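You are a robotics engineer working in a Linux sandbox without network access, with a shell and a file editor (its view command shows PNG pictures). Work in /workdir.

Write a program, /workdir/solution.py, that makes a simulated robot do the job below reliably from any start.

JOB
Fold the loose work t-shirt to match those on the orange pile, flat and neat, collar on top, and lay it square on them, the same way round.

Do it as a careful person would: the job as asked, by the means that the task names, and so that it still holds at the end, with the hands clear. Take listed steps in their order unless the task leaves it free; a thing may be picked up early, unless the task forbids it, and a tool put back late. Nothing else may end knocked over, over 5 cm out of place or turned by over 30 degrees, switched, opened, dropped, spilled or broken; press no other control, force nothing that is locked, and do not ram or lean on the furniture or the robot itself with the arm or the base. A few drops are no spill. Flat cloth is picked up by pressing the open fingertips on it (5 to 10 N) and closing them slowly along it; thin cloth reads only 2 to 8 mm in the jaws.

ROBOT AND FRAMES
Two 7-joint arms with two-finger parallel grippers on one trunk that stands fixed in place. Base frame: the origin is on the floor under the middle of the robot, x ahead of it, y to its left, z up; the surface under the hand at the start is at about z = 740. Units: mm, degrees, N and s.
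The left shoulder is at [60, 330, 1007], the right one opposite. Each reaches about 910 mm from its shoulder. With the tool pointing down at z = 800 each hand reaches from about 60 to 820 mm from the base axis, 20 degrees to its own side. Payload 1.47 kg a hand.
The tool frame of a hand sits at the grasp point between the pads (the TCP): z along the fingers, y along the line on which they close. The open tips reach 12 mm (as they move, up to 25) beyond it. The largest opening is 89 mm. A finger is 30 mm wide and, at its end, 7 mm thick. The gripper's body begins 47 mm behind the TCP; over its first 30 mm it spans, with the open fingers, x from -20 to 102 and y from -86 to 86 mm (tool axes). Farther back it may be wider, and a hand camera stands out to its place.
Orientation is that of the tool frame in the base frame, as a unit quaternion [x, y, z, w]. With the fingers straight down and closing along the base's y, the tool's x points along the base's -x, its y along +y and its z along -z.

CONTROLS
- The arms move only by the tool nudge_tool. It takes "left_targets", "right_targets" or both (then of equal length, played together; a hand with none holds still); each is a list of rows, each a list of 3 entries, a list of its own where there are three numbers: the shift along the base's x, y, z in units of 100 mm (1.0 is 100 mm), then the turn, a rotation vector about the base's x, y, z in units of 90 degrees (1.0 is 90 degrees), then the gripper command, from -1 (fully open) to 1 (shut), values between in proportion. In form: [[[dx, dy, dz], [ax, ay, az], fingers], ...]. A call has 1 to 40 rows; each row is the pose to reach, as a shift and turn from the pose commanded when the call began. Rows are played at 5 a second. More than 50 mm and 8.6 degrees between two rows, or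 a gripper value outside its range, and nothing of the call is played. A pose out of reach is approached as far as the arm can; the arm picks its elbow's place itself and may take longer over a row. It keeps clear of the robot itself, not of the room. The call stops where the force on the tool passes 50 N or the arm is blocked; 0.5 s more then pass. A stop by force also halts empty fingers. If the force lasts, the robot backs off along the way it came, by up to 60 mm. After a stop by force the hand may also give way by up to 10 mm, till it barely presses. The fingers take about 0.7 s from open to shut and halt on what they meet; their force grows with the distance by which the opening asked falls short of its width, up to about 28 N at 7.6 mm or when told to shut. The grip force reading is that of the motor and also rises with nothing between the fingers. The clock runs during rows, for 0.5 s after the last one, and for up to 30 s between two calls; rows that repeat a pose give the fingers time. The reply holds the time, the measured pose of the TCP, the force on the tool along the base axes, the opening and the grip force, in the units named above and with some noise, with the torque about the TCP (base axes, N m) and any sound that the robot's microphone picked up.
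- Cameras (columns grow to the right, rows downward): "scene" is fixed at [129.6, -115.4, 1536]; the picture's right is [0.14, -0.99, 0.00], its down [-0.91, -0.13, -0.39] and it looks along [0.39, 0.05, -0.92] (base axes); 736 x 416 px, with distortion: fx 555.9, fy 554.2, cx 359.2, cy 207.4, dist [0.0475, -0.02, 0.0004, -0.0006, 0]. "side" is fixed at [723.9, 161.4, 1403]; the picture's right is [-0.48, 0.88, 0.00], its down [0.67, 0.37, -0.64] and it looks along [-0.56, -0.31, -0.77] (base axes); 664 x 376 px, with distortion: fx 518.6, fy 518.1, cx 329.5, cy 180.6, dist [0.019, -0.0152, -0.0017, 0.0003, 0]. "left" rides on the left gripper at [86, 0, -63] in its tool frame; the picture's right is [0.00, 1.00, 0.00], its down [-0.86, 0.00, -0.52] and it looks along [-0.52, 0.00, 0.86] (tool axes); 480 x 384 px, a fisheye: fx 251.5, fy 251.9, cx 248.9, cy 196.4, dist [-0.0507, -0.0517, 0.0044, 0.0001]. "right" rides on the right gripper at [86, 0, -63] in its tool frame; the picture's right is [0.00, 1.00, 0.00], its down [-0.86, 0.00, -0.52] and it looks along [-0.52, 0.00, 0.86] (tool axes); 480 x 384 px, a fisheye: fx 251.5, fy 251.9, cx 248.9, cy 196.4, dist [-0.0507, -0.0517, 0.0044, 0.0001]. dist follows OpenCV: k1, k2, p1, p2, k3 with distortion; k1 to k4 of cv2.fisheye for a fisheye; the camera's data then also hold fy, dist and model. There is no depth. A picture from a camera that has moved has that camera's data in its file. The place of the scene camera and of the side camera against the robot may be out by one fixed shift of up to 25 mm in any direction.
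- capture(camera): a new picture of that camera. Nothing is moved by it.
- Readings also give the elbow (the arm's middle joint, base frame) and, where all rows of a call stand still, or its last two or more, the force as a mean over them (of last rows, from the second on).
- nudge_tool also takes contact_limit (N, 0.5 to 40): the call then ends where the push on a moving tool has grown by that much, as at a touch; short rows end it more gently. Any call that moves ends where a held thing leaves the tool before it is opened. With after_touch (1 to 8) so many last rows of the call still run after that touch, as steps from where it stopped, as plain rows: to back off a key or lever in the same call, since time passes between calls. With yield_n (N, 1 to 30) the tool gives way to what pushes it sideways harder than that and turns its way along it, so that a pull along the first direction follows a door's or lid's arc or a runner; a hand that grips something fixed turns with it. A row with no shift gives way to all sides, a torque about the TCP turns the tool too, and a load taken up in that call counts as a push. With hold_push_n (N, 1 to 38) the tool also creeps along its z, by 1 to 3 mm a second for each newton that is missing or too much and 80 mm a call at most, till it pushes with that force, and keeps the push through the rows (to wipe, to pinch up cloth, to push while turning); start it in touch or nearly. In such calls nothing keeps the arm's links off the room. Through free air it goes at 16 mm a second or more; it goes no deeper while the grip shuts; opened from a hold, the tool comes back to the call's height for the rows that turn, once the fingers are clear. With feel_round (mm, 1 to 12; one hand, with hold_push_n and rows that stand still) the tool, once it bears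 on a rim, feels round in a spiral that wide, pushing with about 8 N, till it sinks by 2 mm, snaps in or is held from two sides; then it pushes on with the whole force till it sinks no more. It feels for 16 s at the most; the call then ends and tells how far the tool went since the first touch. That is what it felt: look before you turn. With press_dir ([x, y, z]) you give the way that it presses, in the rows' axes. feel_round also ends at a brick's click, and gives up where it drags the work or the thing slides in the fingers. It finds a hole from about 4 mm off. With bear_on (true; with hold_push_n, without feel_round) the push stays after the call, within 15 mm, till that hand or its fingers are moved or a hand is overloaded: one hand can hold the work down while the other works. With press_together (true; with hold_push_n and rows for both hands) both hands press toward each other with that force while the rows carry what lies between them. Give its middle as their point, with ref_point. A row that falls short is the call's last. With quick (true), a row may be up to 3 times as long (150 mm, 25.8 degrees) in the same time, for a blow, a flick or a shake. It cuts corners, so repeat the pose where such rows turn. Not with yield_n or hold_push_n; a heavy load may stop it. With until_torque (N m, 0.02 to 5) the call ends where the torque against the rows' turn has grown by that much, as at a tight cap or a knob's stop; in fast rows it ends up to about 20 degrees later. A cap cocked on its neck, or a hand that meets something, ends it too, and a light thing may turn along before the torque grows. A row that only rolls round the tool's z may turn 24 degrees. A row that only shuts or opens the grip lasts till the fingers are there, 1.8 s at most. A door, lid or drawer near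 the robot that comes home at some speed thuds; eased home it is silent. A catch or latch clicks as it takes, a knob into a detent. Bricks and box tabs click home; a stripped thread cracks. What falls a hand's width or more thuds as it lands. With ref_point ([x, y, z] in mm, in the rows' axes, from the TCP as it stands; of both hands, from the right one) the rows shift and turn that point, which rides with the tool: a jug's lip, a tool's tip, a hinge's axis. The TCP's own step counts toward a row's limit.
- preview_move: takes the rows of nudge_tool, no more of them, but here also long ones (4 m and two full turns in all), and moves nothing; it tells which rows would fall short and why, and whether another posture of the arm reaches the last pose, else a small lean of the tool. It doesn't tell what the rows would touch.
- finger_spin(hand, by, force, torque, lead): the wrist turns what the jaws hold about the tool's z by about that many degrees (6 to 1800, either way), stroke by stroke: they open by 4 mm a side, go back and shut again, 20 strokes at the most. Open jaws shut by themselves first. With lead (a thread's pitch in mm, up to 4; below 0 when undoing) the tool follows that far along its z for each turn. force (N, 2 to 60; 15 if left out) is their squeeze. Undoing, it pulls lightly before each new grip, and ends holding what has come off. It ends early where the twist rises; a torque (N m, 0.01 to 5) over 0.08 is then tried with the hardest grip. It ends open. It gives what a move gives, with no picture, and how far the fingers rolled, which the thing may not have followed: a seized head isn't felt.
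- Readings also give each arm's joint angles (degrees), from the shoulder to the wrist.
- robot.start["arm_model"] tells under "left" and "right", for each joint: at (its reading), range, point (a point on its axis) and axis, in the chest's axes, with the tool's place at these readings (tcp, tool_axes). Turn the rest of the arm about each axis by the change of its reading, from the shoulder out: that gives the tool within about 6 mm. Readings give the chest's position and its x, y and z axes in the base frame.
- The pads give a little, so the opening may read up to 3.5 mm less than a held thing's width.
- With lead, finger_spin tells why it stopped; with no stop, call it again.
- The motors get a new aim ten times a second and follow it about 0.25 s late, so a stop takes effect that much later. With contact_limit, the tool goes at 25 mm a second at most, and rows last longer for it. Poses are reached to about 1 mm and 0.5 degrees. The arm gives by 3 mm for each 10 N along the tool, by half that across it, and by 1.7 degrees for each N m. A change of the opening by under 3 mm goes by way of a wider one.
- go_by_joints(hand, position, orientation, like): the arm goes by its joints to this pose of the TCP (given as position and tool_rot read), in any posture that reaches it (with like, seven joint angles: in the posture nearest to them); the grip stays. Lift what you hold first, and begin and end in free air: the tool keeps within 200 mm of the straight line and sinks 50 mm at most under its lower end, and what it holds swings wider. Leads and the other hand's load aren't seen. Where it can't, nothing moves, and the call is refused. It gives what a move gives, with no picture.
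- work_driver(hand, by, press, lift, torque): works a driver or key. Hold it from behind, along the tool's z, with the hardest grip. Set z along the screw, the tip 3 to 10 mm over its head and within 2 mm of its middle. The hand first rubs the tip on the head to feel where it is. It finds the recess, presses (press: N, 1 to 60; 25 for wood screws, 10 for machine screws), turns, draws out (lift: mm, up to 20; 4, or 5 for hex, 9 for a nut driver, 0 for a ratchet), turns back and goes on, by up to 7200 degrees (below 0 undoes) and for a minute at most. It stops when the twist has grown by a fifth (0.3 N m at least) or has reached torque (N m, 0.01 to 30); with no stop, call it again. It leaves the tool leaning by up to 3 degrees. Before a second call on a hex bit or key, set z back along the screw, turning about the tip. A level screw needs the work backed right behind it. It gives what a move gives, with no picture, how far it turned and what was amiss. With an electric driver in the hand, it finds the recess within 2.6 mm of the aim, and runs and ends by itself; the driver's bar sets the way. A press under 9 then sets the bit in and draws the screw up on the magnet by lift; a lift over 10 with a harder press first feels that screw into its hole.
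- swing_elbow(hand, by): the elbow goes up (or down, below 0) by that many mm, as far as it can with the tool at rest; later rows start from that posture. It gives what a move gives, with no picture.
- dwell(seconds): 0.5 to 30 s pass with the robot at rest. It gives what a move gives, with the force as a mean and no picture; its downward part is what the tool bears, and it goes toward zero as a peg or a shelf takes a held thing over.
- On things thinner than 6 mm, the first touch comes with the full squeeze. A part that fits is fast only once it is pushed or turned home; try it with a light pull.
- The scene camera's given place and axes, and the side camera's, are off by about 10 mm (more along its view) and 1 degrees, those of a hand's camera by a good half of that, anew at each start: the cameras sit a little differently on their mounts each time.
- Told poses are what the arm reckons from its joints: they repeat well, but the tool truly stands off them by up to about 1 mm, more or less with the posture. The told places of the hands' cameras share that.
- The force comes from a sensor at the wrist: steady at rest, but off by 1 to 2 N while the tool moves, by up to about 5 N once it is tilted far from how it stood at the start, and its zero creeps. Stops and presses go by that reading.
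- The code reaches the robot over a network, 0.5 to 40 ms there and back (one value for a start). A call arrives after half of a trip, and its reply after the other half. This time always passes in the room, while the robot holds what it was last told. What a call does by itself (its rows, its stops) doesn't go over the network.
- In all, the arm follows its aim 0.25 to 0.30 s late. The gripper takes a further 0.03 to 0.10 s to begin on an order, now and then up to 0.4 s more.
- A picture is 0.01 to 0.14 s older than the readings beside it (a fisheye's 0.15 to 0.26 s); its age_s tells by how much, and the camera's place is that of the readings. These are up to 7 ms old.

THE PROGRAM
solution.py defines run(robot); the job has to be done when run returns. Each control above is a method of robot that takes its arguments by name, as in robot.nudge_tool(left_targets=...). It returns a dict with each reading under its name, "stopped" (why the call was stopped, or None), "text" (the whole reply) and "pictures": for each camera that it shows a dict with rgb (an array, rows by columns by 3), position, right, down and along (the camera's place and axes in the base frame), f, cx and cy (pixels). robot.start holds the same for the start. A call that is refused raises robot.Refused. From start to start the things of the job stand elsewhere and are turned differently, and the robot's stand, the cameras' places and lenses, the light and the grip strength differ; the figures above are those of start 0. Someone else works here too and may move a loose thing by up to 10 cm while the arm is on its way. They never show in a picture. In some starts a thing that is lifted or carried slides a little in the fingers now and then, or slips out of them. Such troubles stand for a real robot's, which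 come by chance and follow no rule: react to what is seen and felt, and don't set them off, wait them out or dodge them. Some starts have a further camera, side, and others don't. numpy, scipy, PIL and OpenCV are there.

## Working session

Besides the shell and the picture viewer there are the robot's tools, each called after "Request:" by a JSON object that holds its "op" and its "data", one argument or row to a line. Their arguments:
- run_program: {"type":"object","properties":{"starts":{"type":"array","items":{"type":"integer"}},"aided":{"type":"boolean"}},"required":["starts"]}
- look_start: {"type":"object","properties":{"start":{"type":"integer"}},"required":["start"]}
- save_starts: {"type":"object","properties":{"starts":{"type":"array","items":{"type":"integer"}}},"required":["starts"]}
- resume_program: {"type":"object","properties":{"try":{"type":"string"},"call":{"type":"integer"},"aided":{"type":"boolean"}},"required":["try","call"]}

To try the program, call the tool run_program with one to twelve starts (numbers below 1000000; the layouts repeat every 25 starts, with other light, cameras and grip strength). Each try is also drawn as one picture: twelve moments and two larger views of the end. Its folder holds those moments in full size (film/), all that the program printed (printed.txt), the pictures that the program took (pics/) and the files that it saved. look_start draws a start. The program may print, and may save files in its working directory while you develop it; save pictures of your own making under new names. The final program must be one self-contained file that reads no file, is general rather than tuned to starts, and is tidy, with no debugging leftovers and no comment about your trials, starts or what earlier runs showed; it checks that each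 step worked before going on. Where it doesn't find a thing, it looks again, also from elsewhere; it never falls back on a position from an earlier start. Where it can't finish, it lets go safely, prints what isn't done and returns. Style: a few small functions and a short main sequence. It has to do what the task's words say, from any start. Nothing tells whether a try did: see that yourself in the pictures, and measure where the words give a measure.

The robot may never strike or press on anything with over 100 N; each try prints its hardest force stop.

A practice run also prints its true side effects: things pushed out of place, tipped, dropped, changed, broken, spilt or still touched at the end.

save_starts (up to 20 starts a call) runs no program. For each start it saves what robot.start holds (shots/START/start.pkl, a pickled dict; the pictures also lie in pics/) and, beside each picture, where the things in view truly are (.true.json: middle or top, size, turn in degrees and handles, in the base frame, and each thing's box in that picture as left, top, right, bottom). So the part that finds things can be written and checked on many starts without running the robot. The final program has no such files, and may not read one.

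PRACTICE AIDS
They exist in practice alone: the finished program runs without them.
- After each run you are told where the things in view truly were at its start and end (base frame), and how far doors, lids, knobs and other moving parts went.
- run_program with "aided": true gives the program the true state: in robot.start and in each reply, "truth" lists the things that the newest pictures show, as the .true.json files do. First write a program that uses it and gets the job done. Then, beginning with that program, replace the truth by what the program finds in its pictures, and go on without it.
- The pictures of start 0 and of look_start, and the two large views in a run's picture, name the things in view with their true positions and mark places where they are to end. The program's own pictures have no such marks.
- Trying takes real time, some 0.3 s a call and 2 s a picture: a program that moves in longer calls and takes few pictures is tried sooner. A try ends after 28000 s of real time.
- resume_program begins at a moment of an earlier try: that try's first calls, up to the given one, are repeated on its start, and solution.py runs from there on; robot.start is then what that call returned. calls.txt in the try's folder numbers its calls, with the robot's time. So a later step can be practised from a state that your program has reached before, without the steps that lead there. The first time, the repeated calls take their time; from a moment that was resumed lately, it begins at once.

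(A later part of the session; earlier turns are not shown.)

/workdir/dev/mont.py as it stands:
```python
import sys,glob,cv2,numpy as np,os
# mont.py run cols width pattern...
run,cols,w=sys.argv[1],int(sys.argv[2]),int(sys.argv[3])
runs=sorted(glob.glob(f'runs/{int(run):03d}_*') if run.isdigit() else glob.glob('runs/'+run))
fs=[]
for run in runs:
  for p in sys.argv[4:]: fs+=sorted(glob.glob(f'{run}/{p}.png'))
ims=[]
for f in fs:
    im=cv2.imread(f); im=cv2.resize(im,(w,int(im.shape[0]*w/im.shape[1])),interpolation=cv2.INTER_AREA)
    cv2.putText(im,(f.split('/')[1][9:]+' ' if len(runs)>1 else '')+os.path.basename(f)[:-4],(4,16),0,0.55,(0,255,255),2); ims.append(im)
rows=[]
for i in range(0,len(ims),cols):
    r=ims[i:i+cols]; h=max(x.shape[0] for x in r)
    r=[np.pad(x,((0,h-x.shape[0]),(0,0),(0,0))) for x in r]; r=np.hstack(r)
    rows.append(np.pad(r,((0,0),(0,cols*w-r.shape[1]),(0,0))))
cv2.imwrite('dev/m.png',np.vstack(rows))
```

View /workdir/dev/m.png

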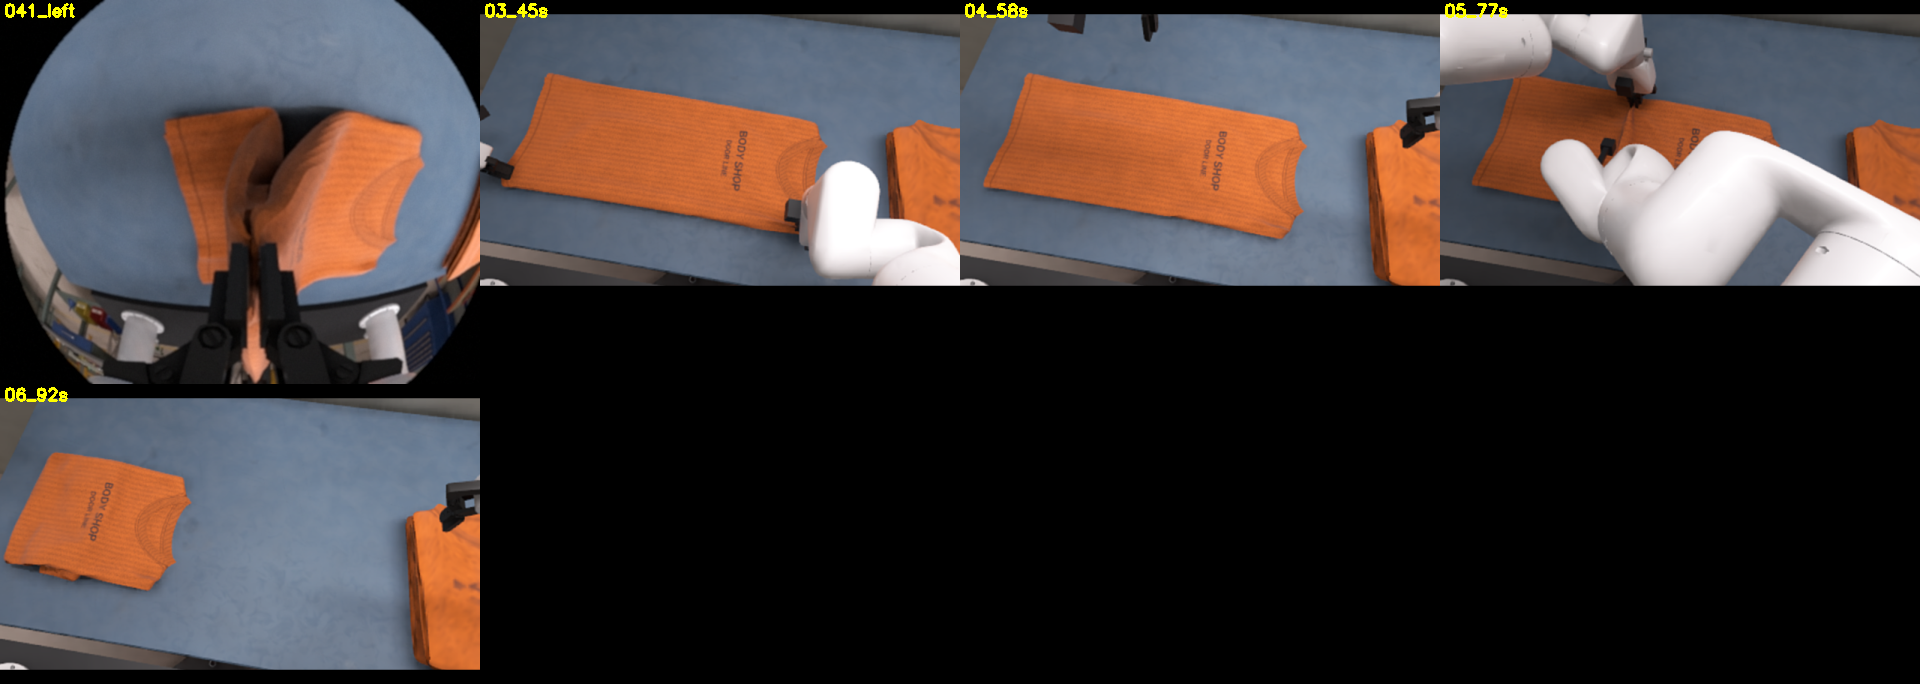

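```bash
cd /workdir; ls runs/016_start6/film; sed -n '18,30p' runs/016_start6/calls.txt | cut -c1-200; grep '^pinch\|^hem up\|^hang ' runs/016_start6/log.txt | cut -c1-260; echo; for s in 0 1 3 4 5 6 7 11 16 19 22; do echo "$s $(grep '^pinch' runs/016_start$s/log.txt | tail -1 | grep -o 'w=[0-9.]* g=[0-9.]*' | tr '\n' ' ') -> $(grep '^hanging' runs/016_start$s/log.txt | grep -o 'w=[0-9.]* g=[0-9.]*' | tr '\n' ' ')"; done; python dev/mont.py 016_start6 3 640 'film/0[1-3]*'; python dev/ov.py 16 6 2.2 750 150 950 -500 600 left:1; cp dev/m.png dev/o.png; python dev/mont.py 016_start6 3 640 'film/0[1-3]*'
```

```text
00_0s.png
01_13s.png
02_29s.png
03_44s.png
04_55s.png
05_67s.png
06_92s.png
07_106s.png
08_119s.png
09_143s.png
10_165s.png
11_175s.png
18 51.8 s nudge_tool
19 54.8 s go_by_joints
20 56.7 s go_by_joints
21 57.5 s nudge_tool
22 57.5 s capture
23 60.0 s nudge_tool
24 60.0 s capture
25 64.1 s go_by_joints
26 67.1 s go_by_joints
27 68.8 s nudge_tool
28 70.8 s nudge_tool
29 79.3 s nudge_tool
30 83.3 s nudge_tool
pinch t=23.4 wall=129  | l p=[610, 140, 769] F=[-0.1, 0.1, 2.2] w=3.3 g=3.7 q=[20, 39, -3, 95, 8, 50, 131] | r p=[500, -400, 1025] F=[-0.2, -0.2, 0.2] w=88.8 g=0.0 q=[-11, -6, 2, 114, 0, 72, -9]
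hem up t=26.6 wall=167  | l p=[350, 97, 1050] F=[0.1, 0.2, -0.4] w=3.3 g=4.1 q=[30, -21, 7, 124, 2, 77, 95] | r p=[500, -400, 1025] F=[0.1, -0.4, 0.0] w=88.8 g=0.0 q=[-11, -6, 2, 114, 0, 72, -9]
pinch t=34.7 wall=249  | l p=[350, 97, 1050] F=[0.0, 0.1, -0.2] w=3.3 g=3.5 q=[30, -21, 7, 124, 2, 77, 95] | r p=[666, 26, 768] F=[-0.6, 0.2, 4.6] w=4.1 g=27.8 q=[25, 62, 11, 56, -12, 62, 27]
hang t=38.3 wall=358 stopped in row 16 (right hand): the force on the tool passed its limit at 50 N (the readings are from after the stop); the commanded pose is now the measured one | l p=[368, 292, 1134] F=[-0.2, 1.2, -0.7] w=3.3 g=3.8 q=[34, -38, -31, 122, 
pinch t=79.3 wall=664  | l p=[549, 75, 770] F=[-0.5, -0.1, 7.6] w=7.8 g=6.6 q=[27, 33, 0, 106, 2, 45, 24] | r p=[342, 81, 771] F=[0.3, -0.2, 6.7] w=8.9 g=20.7 q=[54, 22, 2, 124, -8, 31, 64]
pinch t=132.6 wall=972  | l p=[572, 52, 769] F=[-0.6, 1.5, 10.1] w=6.7 g=10.9 q=[8, 41, 24, 96, -18, 50, -143] | r p=[315, 66, 770] F=[0.4, 0.5, 9.6] w=8.5 g=16.0 q=[51, 19, 7, 131, -12, 28, 70]

0 w=8.5 g=5.4 w=8.5 g=4.7  -> w=4.8 g=26.5 w=4.1 g=23.9 
1 w=7.2 g=5.0 w=8.0 g=2.2  -> w=0.0 g=18.5 w=3.5 g=23.3 
3 w=5.2 g=21.3 w=4.1 g=21.8  -> w=4.9 g=20.2 w=3.2 g=20.1 
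4 w=5.6 g=16.7 w=6.4 g=15.6  -> w=4.8 g=27.9 w=4.8 g=27.6 
5 w=6.0 g=11.4 w=4.4 g=22.2  -> w=4.8 g=21.6 w=4.0 g=21.7 
6 w=6.7 g=10.9 w=8.5 g=16.0  -> w=5.9 g=8.4 w=8.1 g=14.3 
7 w=4.4 g=17.1 w=3.1 g=27.5  -> w=4.0 g=28.2 w=3.1 g=27.6 
11 w=4.3 g=27.7 w=4.3 g=27.7  -> w=4.0 g=27.8 w=4.3 g=27.2 
16 w=7.9 g=8.6 w=8.4 g=6.6  -> w=6.8 g=5.5 w=7.7 g=4.7 
19 w=8.2 g=21.3 w=8.5 g=16.8  -> w=7.1 g=20.5 w=7.5 g=14.9 
22 w=5.2 g=18.6 w=6.0 g=17.6  -> w=4.7 g=18.0 w=5.2 g=27.8 
```

View /workdir/dev/m.png

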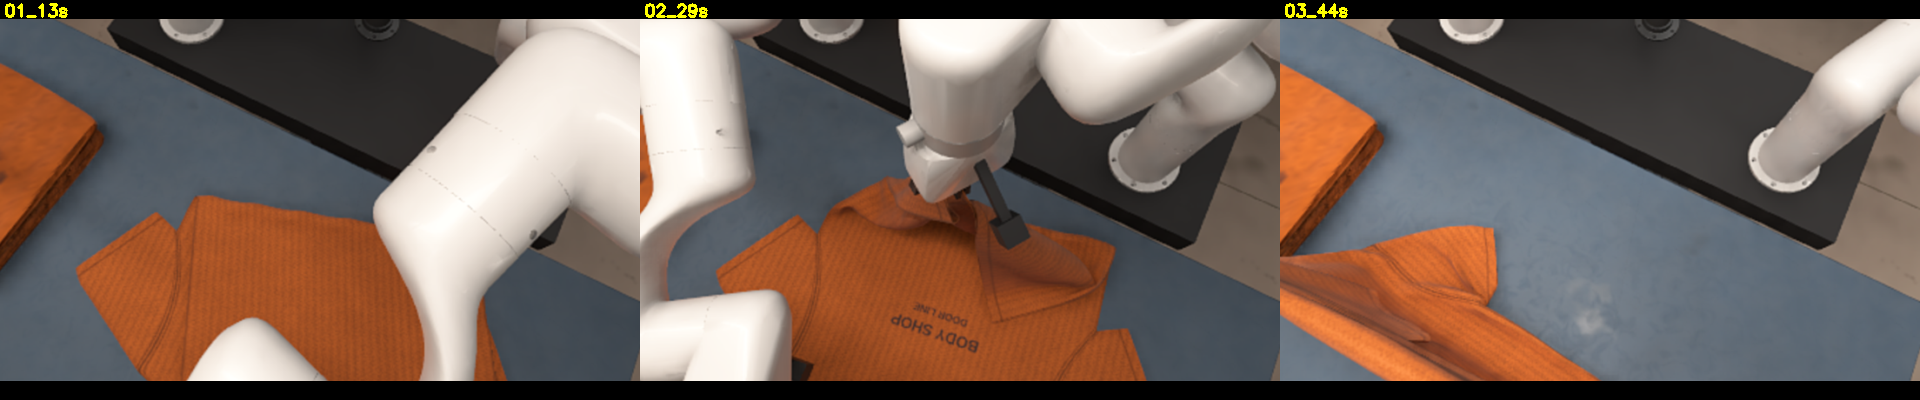

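View /workdir/dev/o.png

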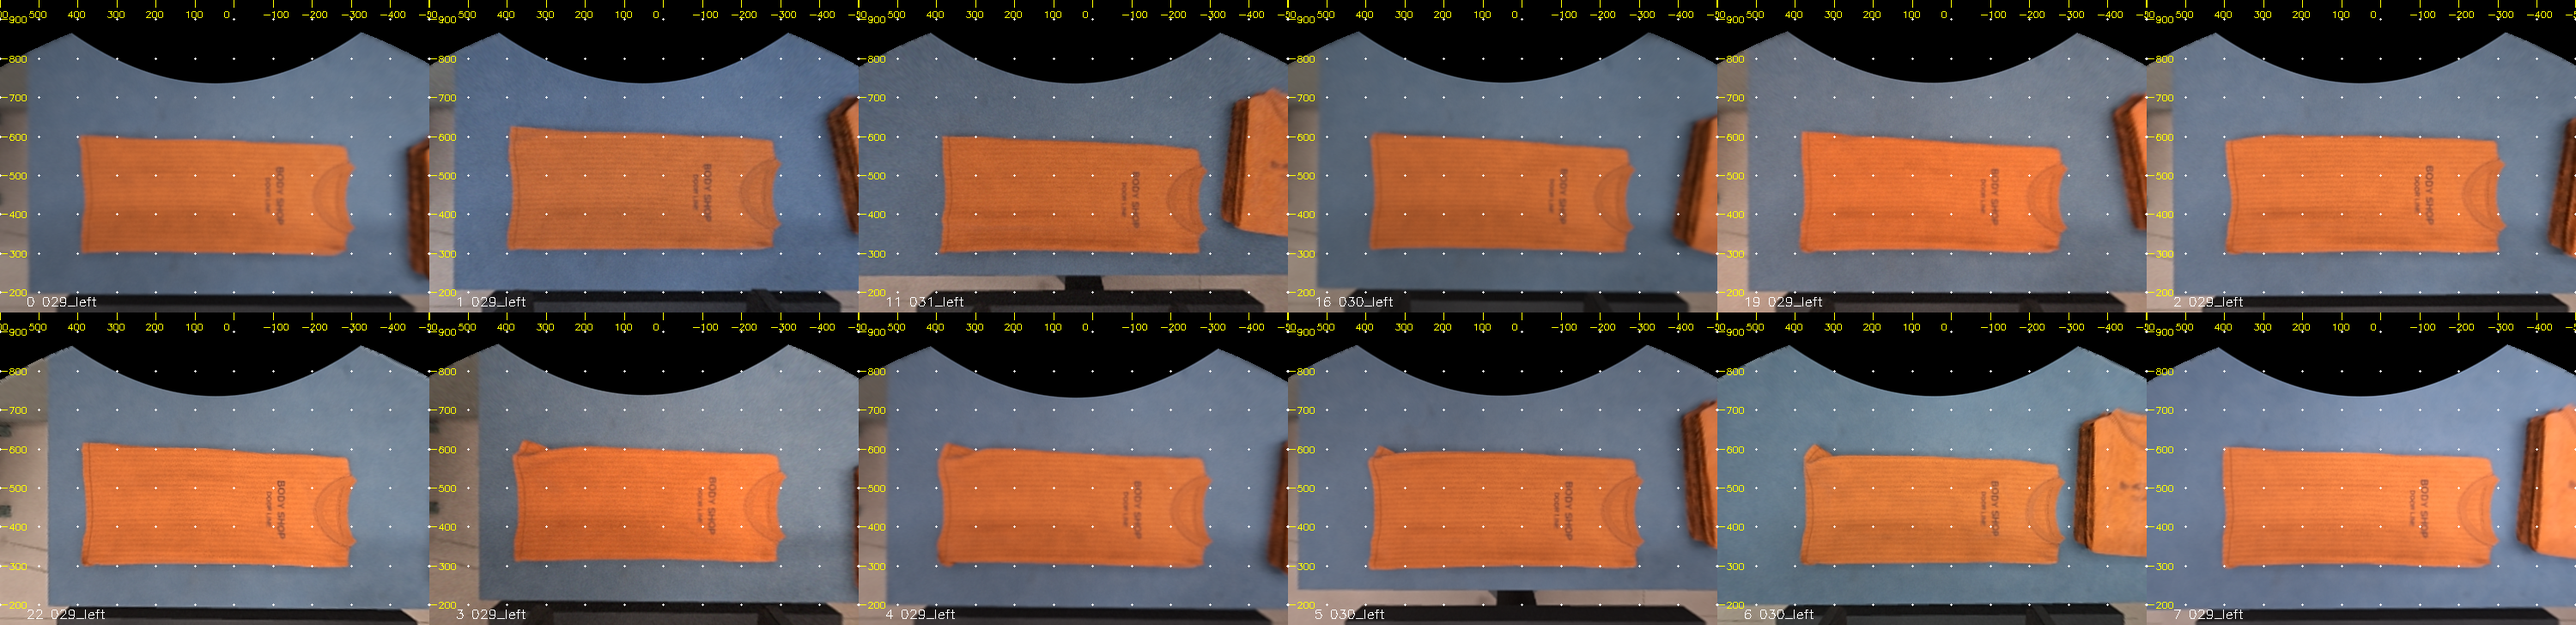

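```bash
cd /workdir; ls; ls dev; cat dev/lib2.py
```

```text
dev
pics
runs
shots
solution.py
start0
e3.py
e4.py
e5.py
e6.py
e7.py
e8.py
kin.py
lay.py
lib0.py
lib1.py
lib2.py
m.png
mont.py
o.png
o1.py
o2.png
ov.py
pk.py
q.sh
rel.py
see.py
sheet.py
sheet_right.png
sheet_scene.png
tab.py
import time
import traceback
import numpy as np
import cv2
from scipy.spatial.transform import Rotation as Rot

HANDS = ("left", "right")
SIDE = {"left": 1, "right": -1}
SHOULDER = {"left": np.array([60.0, 330, 1007]), "right": np.array([60.0, -330, 1007])}
DOWN = Rot.from_quat([0, 1, 0, 0])
TIP = 25.0
TABLE = 741.0
T0 = time.time()
LOG = []


class Trouble(Exception):
    pass


def log(*a):
    LOG.append(" ".join(str(x) for x in a))
    open("log.txt", "w").write("\n".join(LOG) + "\n")


def truth(r, tag):
    for t in r.get("truth") or []:
        log("TRUTH", tag, {k: v for k, v in t.items() if k in ("name", "centre", "yaw", "corners", "own_corners", "neck", "top_z")})


def brief(r, tag=""):
    I = lambda v: [int(round(x)) for x in v]
    log(tag, "t=%.1f wall=%.0f" % (r["clock"], time.time() - T0), r["stopped"] or "", *[f"| {h[0]} p={I(r[h+'_position'])} F={r[h+'_contact_force']} w={r[h+'_gripper_width']} g={r[h+'_finger_force']} q={I(r[h+'_joint angles'])}" for h in HANDS])


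def unit(v):
    v = np.asarray(v, float)
    return v / np.linalg.norm(v)


def heading(v):
    return float(np.degrees(np.arctan2(v[1], v[0])))


def along(deg):
    return np.array([np.cos(np.radians(deg)), np.sin(np.radians(deg))])


def pose(xy, z, yaw, lean=(0, 0)):
    """Fingertip place, turn about the vertical, and the lean of the fingers (degrees toward x and y)."""
    return np.array([xy[0], xy[1], z, yaw, lean[0], lean[1]], float)


def up(p, dz):
    return p + [0, 0, dz, 0, 0, 0]


def tool_frame(p):
    rot = Rot.from_rotvec([p[5], -p[4], 0], degrees=True) * Rot.from_euler("z", p[3], degrees=True) * DOWN
    return p[:3] - rot.apply([0, 0, TIP]), rot


def stretch(hand, p):
    tcp, rot = tool_frame(p)
    z = rot.apply([0, 0, 1])
    d = tcp - 247 * z - SHOULDER[hand]
    return np.hypot(d @ z, np.linalg.norm(d - (d @ z) * z) - 76)


def reachable(hand, p, way=None, most=625):
    out = unit(p[:2] - SHOULDER[hand][:2])
    way = out if way is None else way * np.sign(way @ out)
    tries = [p + np.r_[0, 0, 0, 0, a * way] for a in np.arange(0, 80, 1.0)]
    need = np.array([stretch(hand, q) for q in tries])
    return tries[int(np.argmax(need <= most)) if need.min() <= most else int(need.argmin())]


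class Arms:
    def __init__(self, robot):
        self.robot = robot
        self.last = robot.start
        fresh = robot.start["clock"] < 0.01
        self.at = {h: self.measured(h, 0 if fresh else 150 * SIDE[h]) for h in HANDS}
        self.gap = {h: (0 if self.width(h) < 12 else self.width(h)) for h in HANDS}

    def width(self, h):
        return self.last[h + "_gripper_width"]

    def frame(self, h):
        return np.array(self.last[h + "_position"], float), Rot.from_quat(self.last[h + "_tool_rot"])

    def measured(self, h, near):
        tcp, rot = self.frame(h)
        z = rot.apply([0, 0, 1])
        lean = z[:2] * np.degrees(np.arccos(np.clip(-z[2], -1, 1))) / max(np.hypot(*z[:2]), 1e-9)
        flat = Rot.from_rotvec([lean[1], -lean[0], 0], degrees=True).inv() * rot * DOWN.inv()
        yaw = flat.as_rotvec(degrees=True)[2]
        tip = tcp + TIP * z
        return pose(tip, tip[2], near + (yaw - near + 180) % 360 - 180, lean)

    def home(self, h, p=None):
        p = pose((450, 330 * SIDE[h]), 1080, 180 * SIDE[h]) if p is None else p
        tcp, rot = tool_frame(p)
        turn = -SIDE[h] * heading(p[:2] - SHOULDER[h][:2])
        self.last = self.robot.go_by_joints(hand=h, position=tcp.tolist(), orientation=rot.as_quat().tolist(), like=[turn, -10, 0, 105, 0, 85, SIDE[h] * p[3] - 180 + turn])
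        self.at[h] = p

    def play(self, paths, gaps=None, **kw):
        n = max(len(p) for p in paths.values())
        for a in range(0, n, 40):
            args, rows = {}, range(a, min(n, a + 40))
            for h, path in paths.items():
                p0, r0 = self.frame(h)
                args[h + "_targets"] = []
                for i in rows:
                    self.at[h] = path[min(i, len(path) - 1)]
                    if gaps and h in gaps:
                        self.gap[h] = gaps[h][min(i, len(gaps[h]) - 1)]
                    p, r = tool_frame(self.at[h])
                    args[h + "_targets"].append([((p - p0) / 100).tolist(), ((r * r0.inv()).as_rotvec(degrees=True) / 90).tolist(), float(np.clip(1 - self.gap[h] / 44.5, -1, 1))])
            self.last = self.robot.nudge_tool(**args, **kw)
            short = [x for x in self.last["text"].split("\n") if "out of reach" in x or "short" in x]
            if self.last["stopped"] or short or "hold_push_n" in kw:
                for h in paths:
                    self.at[h] = self.measured(h, self.at[h][3])
            if self.last["stopped"] or short:
                log("TROUBLE:", self.last["stopped"], short)
                break
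        return self.last

    def move(self, ways, step=40.0, gap=None, ease=0, **kw):
        """Both hands through their waypoints together."""
        ways = {h: np.vstack([self.at[h], w]) for h, w in ways.items()}
        turn = 22.0 if kw.get("quick") else 7.5
        cost = np.zeros(len(next(iter(ways.values()))) - 1)
        for w in ways.values():
            d = np.diff(w, axis=0)
            angle = np.abs(d[:, 3]) + np.linalg.norm(d[:, 4:], axis=1)
            cost = np.maximum(cost, np.maximum(np.linalg.norm(d[:, :3], axis=1) / step, angle / turn))
        s = np.r_[0, np.cumsum(cost + 1e-6)]
        n = int(np.ceil(s[-1])) + ease
        speed = np.minimum(1, np.minimum(np.arange(1, n + 1), np.arange(n, 0, -1)) / (ease + 1))
        t = np.cumsum(speed) / speed.sum() * s[-1]
        paths = {h: np.array([np.interp(t, s, c) for c in w.T]).T for h, w in ways.items()}
        gaps = None if gap is None else {h: [gap] for h in ways}
        return self.play(paths, gaps, **kw)

    def shot(self, cam):
        self.seen = self.robot.capture(camera=cam)
        return self.seen["pictures"][cam]


def both(*ps):
    return {h: [p[h] for p in ps] for h in HANDS}


def pinch(A, goals, width=36, force=4.0):
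    A.move({h: [up(p, 60)] for h, p in goals.items()}, step=110, gap=width, quick=True)
    if AIR:
        return brief(A.last, "air pinch")
    A.move({h: [up(p, 1)] for h, p in goals.items()}, step=25)
    gaps = [width] * 2 + list(np.arange(width - 6, 7, -6.0)) + [0]
    brief(A.play({h: [A.at[h]] * len(gaps) for h in goals}, {h: gaps for h in goals}, hold_push_n=force, press_dir=[0, 0, -1]), "pinch")


def let_go(A, hands, width=30, rise=70):
    A.play({h: [A.at[h]] * 2 for h in hands}, {h: [width] for h in hands})
    brief(A.move({h: [reachable(h, up(A.at[h], rise), most=635)] for h in hands}, step=20), "let go")


def run(robot):
    try:
        job(robot)
    except Exception:
        log(traceback.format_exc())
        print("crashed")
```

```bash
cd /workdir; cat dev/see.py; cat dev/e8.py
```

```text
RES, X_FAR, Y_LEFT, MAP = 2.0, 1000.0, 700.0, (450, 800)
GRID = np.stack(np.meshgrid(X_FAR - RES * np.arange(MAP[0]), Y_LEFT - RES * np.arange(MAP[1]), indexing="ij"), -1)


def plan_view(pic, z):
    """A hand camera's picture as seen from above on the level z; black where the camera does not see."""
    d = np.dstack([GRID, np.full(MAP, z)]) - pic["position"]
    x, y, depth = d @ pic["right"], d @ pic["down"], d @ pic["along"]
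    r = np.hypot(x, y) + 1e-9
    t = np.arctan2(r, depth)
    s = t * np.polyval([*pic["dist"][3::-1], 1], t * t) / r
    u = np.where(t < 1.1, pic["f"] * x * s + pic["cx"], -9)
    return cv2.remap(np.ascontiguousarray(pic["rgb"]), u.astype(np.float32), (pic["fy"] * y * s + pic["cy"]).astype(np.float32), cv2.INTER_LINEAR)


def orange(view):
    r, g, b = np.moveaxis(cv2.GaussianBlur(view, (3, 3), 0).astype(float), 2, 0)
    return ((r - b) > 0.27 * (r + b) + 8) & (r > 1.25 * g)


def outlines(mask, least=30000):
    mask = cv2.morphologyEx(mask.astype(np.uint8), cv2.MORPH_OPEN, np.ones((3, 3), np.uint8))
    found = cv2.findContours(mask, cv2.RETR_EXTERNAL, cv2.CHAIN_APPROX_NONE)[0]
    return [GRID[c[:, 0, 1], c[:, 0, 0]] for c in found if cv2.contourArea(c) * RES ** 2 > least]


def viewpoint(xy, z, yaw, lean):
    """The hand's pose that puts its camera over xy, tipped toward looking straight down."""
    p = pose((0, 0), z, yaw, -lean * along(yaw))
    tcp, rot = tool_frame(p)
    return p + np.r_[xy - (tcp + rot.apply([86, 0, -63]))[:2], 0, 0, 0, 0]


def look(A, hand, middle, level, yaw, offset=0, lean=15, z=1130):
    """Outlines of the cloth at middle in two opposite views, whose errors cancel in the mean."""
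    found = []
    for a in sorted((yaw, yaw + 180 * SIDE[hand]), key=lambda a: abs(a - A.at[hand][3])):
        A.move({hand: [reachable(hand, viewpoint(middle - offset * along(a), z, a, lean))]}, step=110, gap=89, quick=True)
        shapes = outlines(orange(plan_view(A.shot(hand), level)))
        found.append(min(shapes, key=lambda c: np.linalg.norm(c.mean(0) - middle)))
    return found


def side_line(pts, axis, sign, span):
    """Straight fit t(s) to the outline's side: s runs along axis, t to its left."""
    s, t = pts @ axis, pts @ [-axis[1], axis[0]]
    keep = (s > span[0]) & (s < span[1]) & (sign * (t - (t.min() + t.max()) / 2) > 0)
    return np.polyfit(s[keep], t[keep], 1)


def box(pts, toward):
    """Middle, heading, length and width of an oblong outline; its long axis points roughly at toward."""
    angle = cv2.minAreaRect(pts.astype(np.float32))[2]
    angle = toward + (angle - toward + 45) % 90 - 45
    for _ in range(2):
        s = pts @ along(angle)
        span = (s.min() + 45, s.max() - 60)
        lines = [side_line(pts, along(angle), k, span) for k in (1, -1)]
        sides = [np.polyval(l, (s.min() + s.max()) / 2) for l in lines]
        middle = along(angle) * (s.min() + s.max()) / 2 + along(angle + 90) * np.mean(sides)
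        angle += np.degrees(np.arctan((lines[0][0] + lines[1][0]) / 2))
    return np.r_[middle, angle, np.ptp(s) + RES, sides[0] - sides[1] + RES, np.degrees(lines[0][0] - lines[1][0])]

AIR = 0
NECKS = {(664, 34): 0, (664, 58): 1, (660, 46): 2, (677, 13): 3, (687, 39): 4, (715, 93): 5, (674, 164): 6, (686, 110): 7, (706, 20): 8, (693, 101): 9, (648, 1): 10, (730, 116): 11, (663, 6): 12, (670, 3): 13, (696, 66): 14, (661, 84): 15, (633, 50): 16, (668, 51): 17, (656, -3): 18, (695, 25): 19, (642, 100): 20, (646, 59): 21, (667, -31): 22, (739, 102): 23, (692, 32): 24}
ROLL = {"low": [(-60, 100), (-150, 200), (-50, 190), (90, 130), (230, 70), (350, 15)],
        "mid": [(-60, 100), (-200, 260), (-110, 240), (20, 150), (140, 80), (260, 15)],
        "mid2": [(-60, 100), (-200, 260), (-110, 260), (60, 220), (180, 120), (280, 15)],
        "hang": [(-60, 100), (-200, 260), (-230, 370), (-230, 310), (-110, 280), (50, 150), (220, 15)]}
# roll, inside, tail grip: along from shoulder edge, inside, opening, force
VARS = {0: ("low", 18, 14, 22, 50, 7), 1: ("mid", 18, 14, 22, 50, 7), 2: ("mid2", 18, 14, 22, 50, 7), 3: ("hang", 18, 14, 22, 50, 7),
        4: ("low", 35, 22, 22, 64, 7), 5: ("mid", 35, 22, 22, 64, 7), 6: ("mid2", 35, 22, 22, 64, 10), 7: ("hang", 35, 22, 22, 64, 10),
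        16: ("low", 50, 45, 22, 56, 10), 19: ("mid", 50, 45, 22, 56, 10), 22: ("mid2", 50, 22, 30, 64, 10), 11: ("hang", 50, 22, 30, 64, 10)}


def top_of(r):
    return max([x for x in r["truth"] if "folded" in x["name"]], key=lambda x: x["centre"][2])


def slide(A, P, ph, by, lean=6):
    way = along(ph + 90) * np.sign(by)
    at = lambda s, dz=0: pose(P + way * (s - 156), TABLE - 8 + dz, ph - 90, lean * way)
    A.home("right", reachable("right", at(-30, 170)))
    A.move({"right": [reachable("right", at(-30, 90), most=640)]}, step=40, gap=89)
    brief(A.move({"right": [at(-30, 20), at(-30)]}, step=20), "down")
    brief(A.move({"right": [at(abs(by))]}, step=14, ease=1), "pushed")
    A.move({"right": [at(abs(by) - 25), reachable("right", at(abs(by) - 25, 170))]}, step=25)


def held(mid, z, h, span, out=0, back=0):
    """Both hands on a line across heading h."""
    e = along(h + 90) * span / 2
    left = pose(mid + e, z, h + 90 + 180 * out, -4 * along(h + 90) + back * along(h))
    way = along(heading(left[:2] - SHOULDER["left"][:2]) - np.interp(left[0], (220, 380), (24, 0)))
    return {"left": reachable("left", left, way, most=628), "right": reachable("right", pose(mid - e, z, h - 90, 4 * along(h + 90) + back * along(h)), most=628)}


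def step1(A, t):
    HL, HR, SR, SL = [np.array(c[:2], float) for c in t["own_corners"]]
    N = np.array(t["neck"][:2], float)
    hem_in, dzr = 127, 31
    eu = unit(SL - SR); ev = np.array([-eu[1], eu[0]]); yaw = heading(-ev)
    e = unit(HL - HR); n = np.array([e[1], -e[0]]); a = heading(n)
    hem = HR + hem_in * e - 3 * n
    g = pose(hem, TABLE + 6, a + 270, -6 * n)
    A.home("left", up(g, 200))
    pinch(A, {"left": g}, 36, 2.5)
    top = pose(N + 330 * ev - 20 * eu, TABLE + 285, yaw + 230)
    mid = (top + g) / 2 + [0, 0, 30, 0, 0, 0]
    brief(A.move({"left": [up(A.at["left"], 40) - np.r_[20 * n, 0, 0, 0, 0], mid, top]}, step=35, ease=1), "hem up")
    sh = reachable("right", pose(N + 28 * ev - 136 * eu, TABLE + 2, yaw - 180), ev)
    pinch(A, {"right": sh}, 36, 5)
    x0, y0, D, lean = 330, 60, 640, 70
    def pair(x, z, d=D, dz=0, ll=lean):
        return {"left": pose((x + 15, y0 + d / 2), z, 180, (0, -ll)), "right": pose((x, y0 - d / 2), z + dz, -270)}
    first = {"left": up(A.at["left"], 10), "right": up(A.at["right"], 120) + [-20, 0, 0, 0, 0, 0]}
    brief(A.move(both(first, pair(x0 + 30, TABLE + 400, D - 60, 0, lean / 2), pair(x0, TABLE + 555)), step=40, ease=2), "hang")
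    brief(A.move(both(pair(x0 + 20, TABLE + 520, D, 5), pair(x0 + 290, TABLE + 275, D, dzr, lean * .7)), step=35, ease=1), "phase 1")
    brief(A.move(both(pair(x0 + 150, TABLE + 150, D, dzr * .43, lean * .6), pair(x0 - 10, TABLE + 15 + AIR, D, 0, lean * .4)), step=35, ease=1), "phase 2")
    let_go(A, HANDS)


def survey(A, c, tag):
    A.move({h: [reachable(h, up(A.at[h], 150))] for h in HANDS}, step=110, gap=89, quick=True)
    A.home("right", pose((400, -400), 1050, -180)); A.home("left", viewpoint(c + [70, 0], 1130, 180, 8))
    seen = [box(o, -90) for o in look(A, "left", c, 748, 0, 70, 8)]
    truth(A.seen, tag); log(tag + " seen", np.round(seen, 1).tolist())
    return np.mean(seen, 0)


def grip(A, c0, sh, span, width, force, out=0):
    goals = held(c0, TABLE + 8, sh, span, out)
    over = held(c0 + [40, 0], TABLE + 200, sh, span + 120, out)
    for h in HANDS:
        A.home(h, over[h])
    pinch(A, goals, width, force)
    return np.linalg.norm(A.at["left"][:2] - A.at["right"][:2])


def job(robot):
    A = Arms(robot)
    t = robot.start["truth"][0]
    lay = NECKS.get((int(t["neck"][0]), int(t["neck"][1])), -1)
    roll, inside, t_along, t_inside, t_width, t_force = VARS[lay]
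    log("layout", lay, VARS[lay])
    A.home("left")
    A.home("right", viewpoint(np.array([470, -560]), 1130, -90, 15))
    A.shot("right"); truth(A.seen, "pile")
    pile = top_of(A.seen)
    P = np.array(pile["centre"][:2], float); ph = pile["yaw"] + 90; ptop = 799
    A.home("right", pose((500, -400), 1000, -180))
    if AIR:
        S = np.array([448, 47, -91.7, 700, 286])
    else:
        step1(A, t)
        S = survey(A, np.array([450, 50]), "strip")
    sh = S[2]
    c0 = S[:2] + along(sh) * (S[3] / 2 - 369)
    Wd = grip(A, c0, sh, S[4] - 2 * inside, 44, 7, 1)
    way = [held(c0 - s * along(sh), TABLE + z + AIR, sh, Wd, 1) for s, z in ROLL[roll]]
    brief(A.move(both(*way[:3]), step=35, ease=1), "lifted")
    A.shot("left"); truth(A.seen, "lifted")
    brief(A.move(both(*way[3:]), step=35, ease=1), "rolled")
    let_go(A, HANDS, 36)
    c = c0 - (ROLL[roll][-1][0] - 180) * along(sh)
    S = survey(A, c, "packet")
    if AIR:
        S = np.array([*c, sh, 365, 286])
    sh = S[2]
    fg = 181 - 30 - t_along
    by = next(k for k in range(0, 400, 5) if np.linalg.norm(P + fg * along(ph) + (143 - t_inside + k) * along(ph + 90) - SHOULDER["left"][:2]) < 825)
    log("by", by)
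    slide(A, P, ph, by)
    P0 = P + by * along(ph + 90)
    A.move({"right": [reachable("right", viewpoint(P0, 1100, -90, 15))]}, step=110, quick=True)
    A.shot("right"); truth(A.seen, "near")
    pile = top_of(A.seen)
    P = np.array(pile["centre"][:2], float); ph = pile["yaw"] + 90
    c0 = S[:2] + along(sh) * (S[3] / 2 - 30 - t_along)
    L = S[3] - 30 - t_along
    Wd = grip(A, c0, sh, S[4] - 2 * t_inside, t_width, t_force)
    A.shot("left"); A.shot("right")
    way = [held(c0 - s * along(sh), TABLE + z + AIR, sh, Wd) for s, z in ((15, 90), (90, 220), (170, 320), (190, 420))]
    brief(A.move(both(*way), step=35, ease=1), "hanging")
    A.shot("side"); A.shot("left"); A.shot("right"); truth(A.seen, "hanging")
    c1 = c0 - 190 * along(sh)
    f0 = fg - L + 5
    om = P + f0 * along(ph)
    way = [held(c1 + (om - c1) * k ** 2, TABLE + 420 + AIR, sh + (ph - sh) * min(1, k * 1.25), Wd) for k in np.linspace(0.1, 1, 10)]
    brief(A.move(both(*way), step=35, ease=3), "over pile")
    A.shot("side"); A.shot("left"); truth(A.seen, "over")
    way = [held(P + f * along(ph), ptop + z + AIR, ph, Wd) for f, z in ((f0, L - 10), (f0 + 60, L - 50), (f0 + 170, L - 150), (fg - 30, 55), (fg, 16))]
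    brief(A.move(both(*way), step=30, ease=1), "laid")
    A.shot("left"); A.shot("right"); truth(A.seen, "laid")
    let_go(A, HANDS, 36)
    A.move({"left": [up(A.at["left"], 60) + [-40, 60, 0, 0, 0, 0], pose((450, 250), 1050, 120)], "right": [up(A.at["right"], 60) + [-40, 0, 0, 0, 0, 0], pose(P, 1100, -130)]}, step=110, gap=89, quick=True)
    A.home("right", viewpoint(P, 1130, -90, 15))
    log("end seen", np.round([box(c, 0) for c in look(A, "right", P, ptop + 10, -90)], 1).tolist()); truth(A.seen, "placed")
    slide(A, P, ph, -by - 6)
    A.move({"right": [reachable("right", viewpoint(P - by * along(ph + 90), 1100, -90, 15))]}, step=110, quick=True)
    A.shot("right"); truth(A.seen, "end")
    brief(A.last, "end")
```

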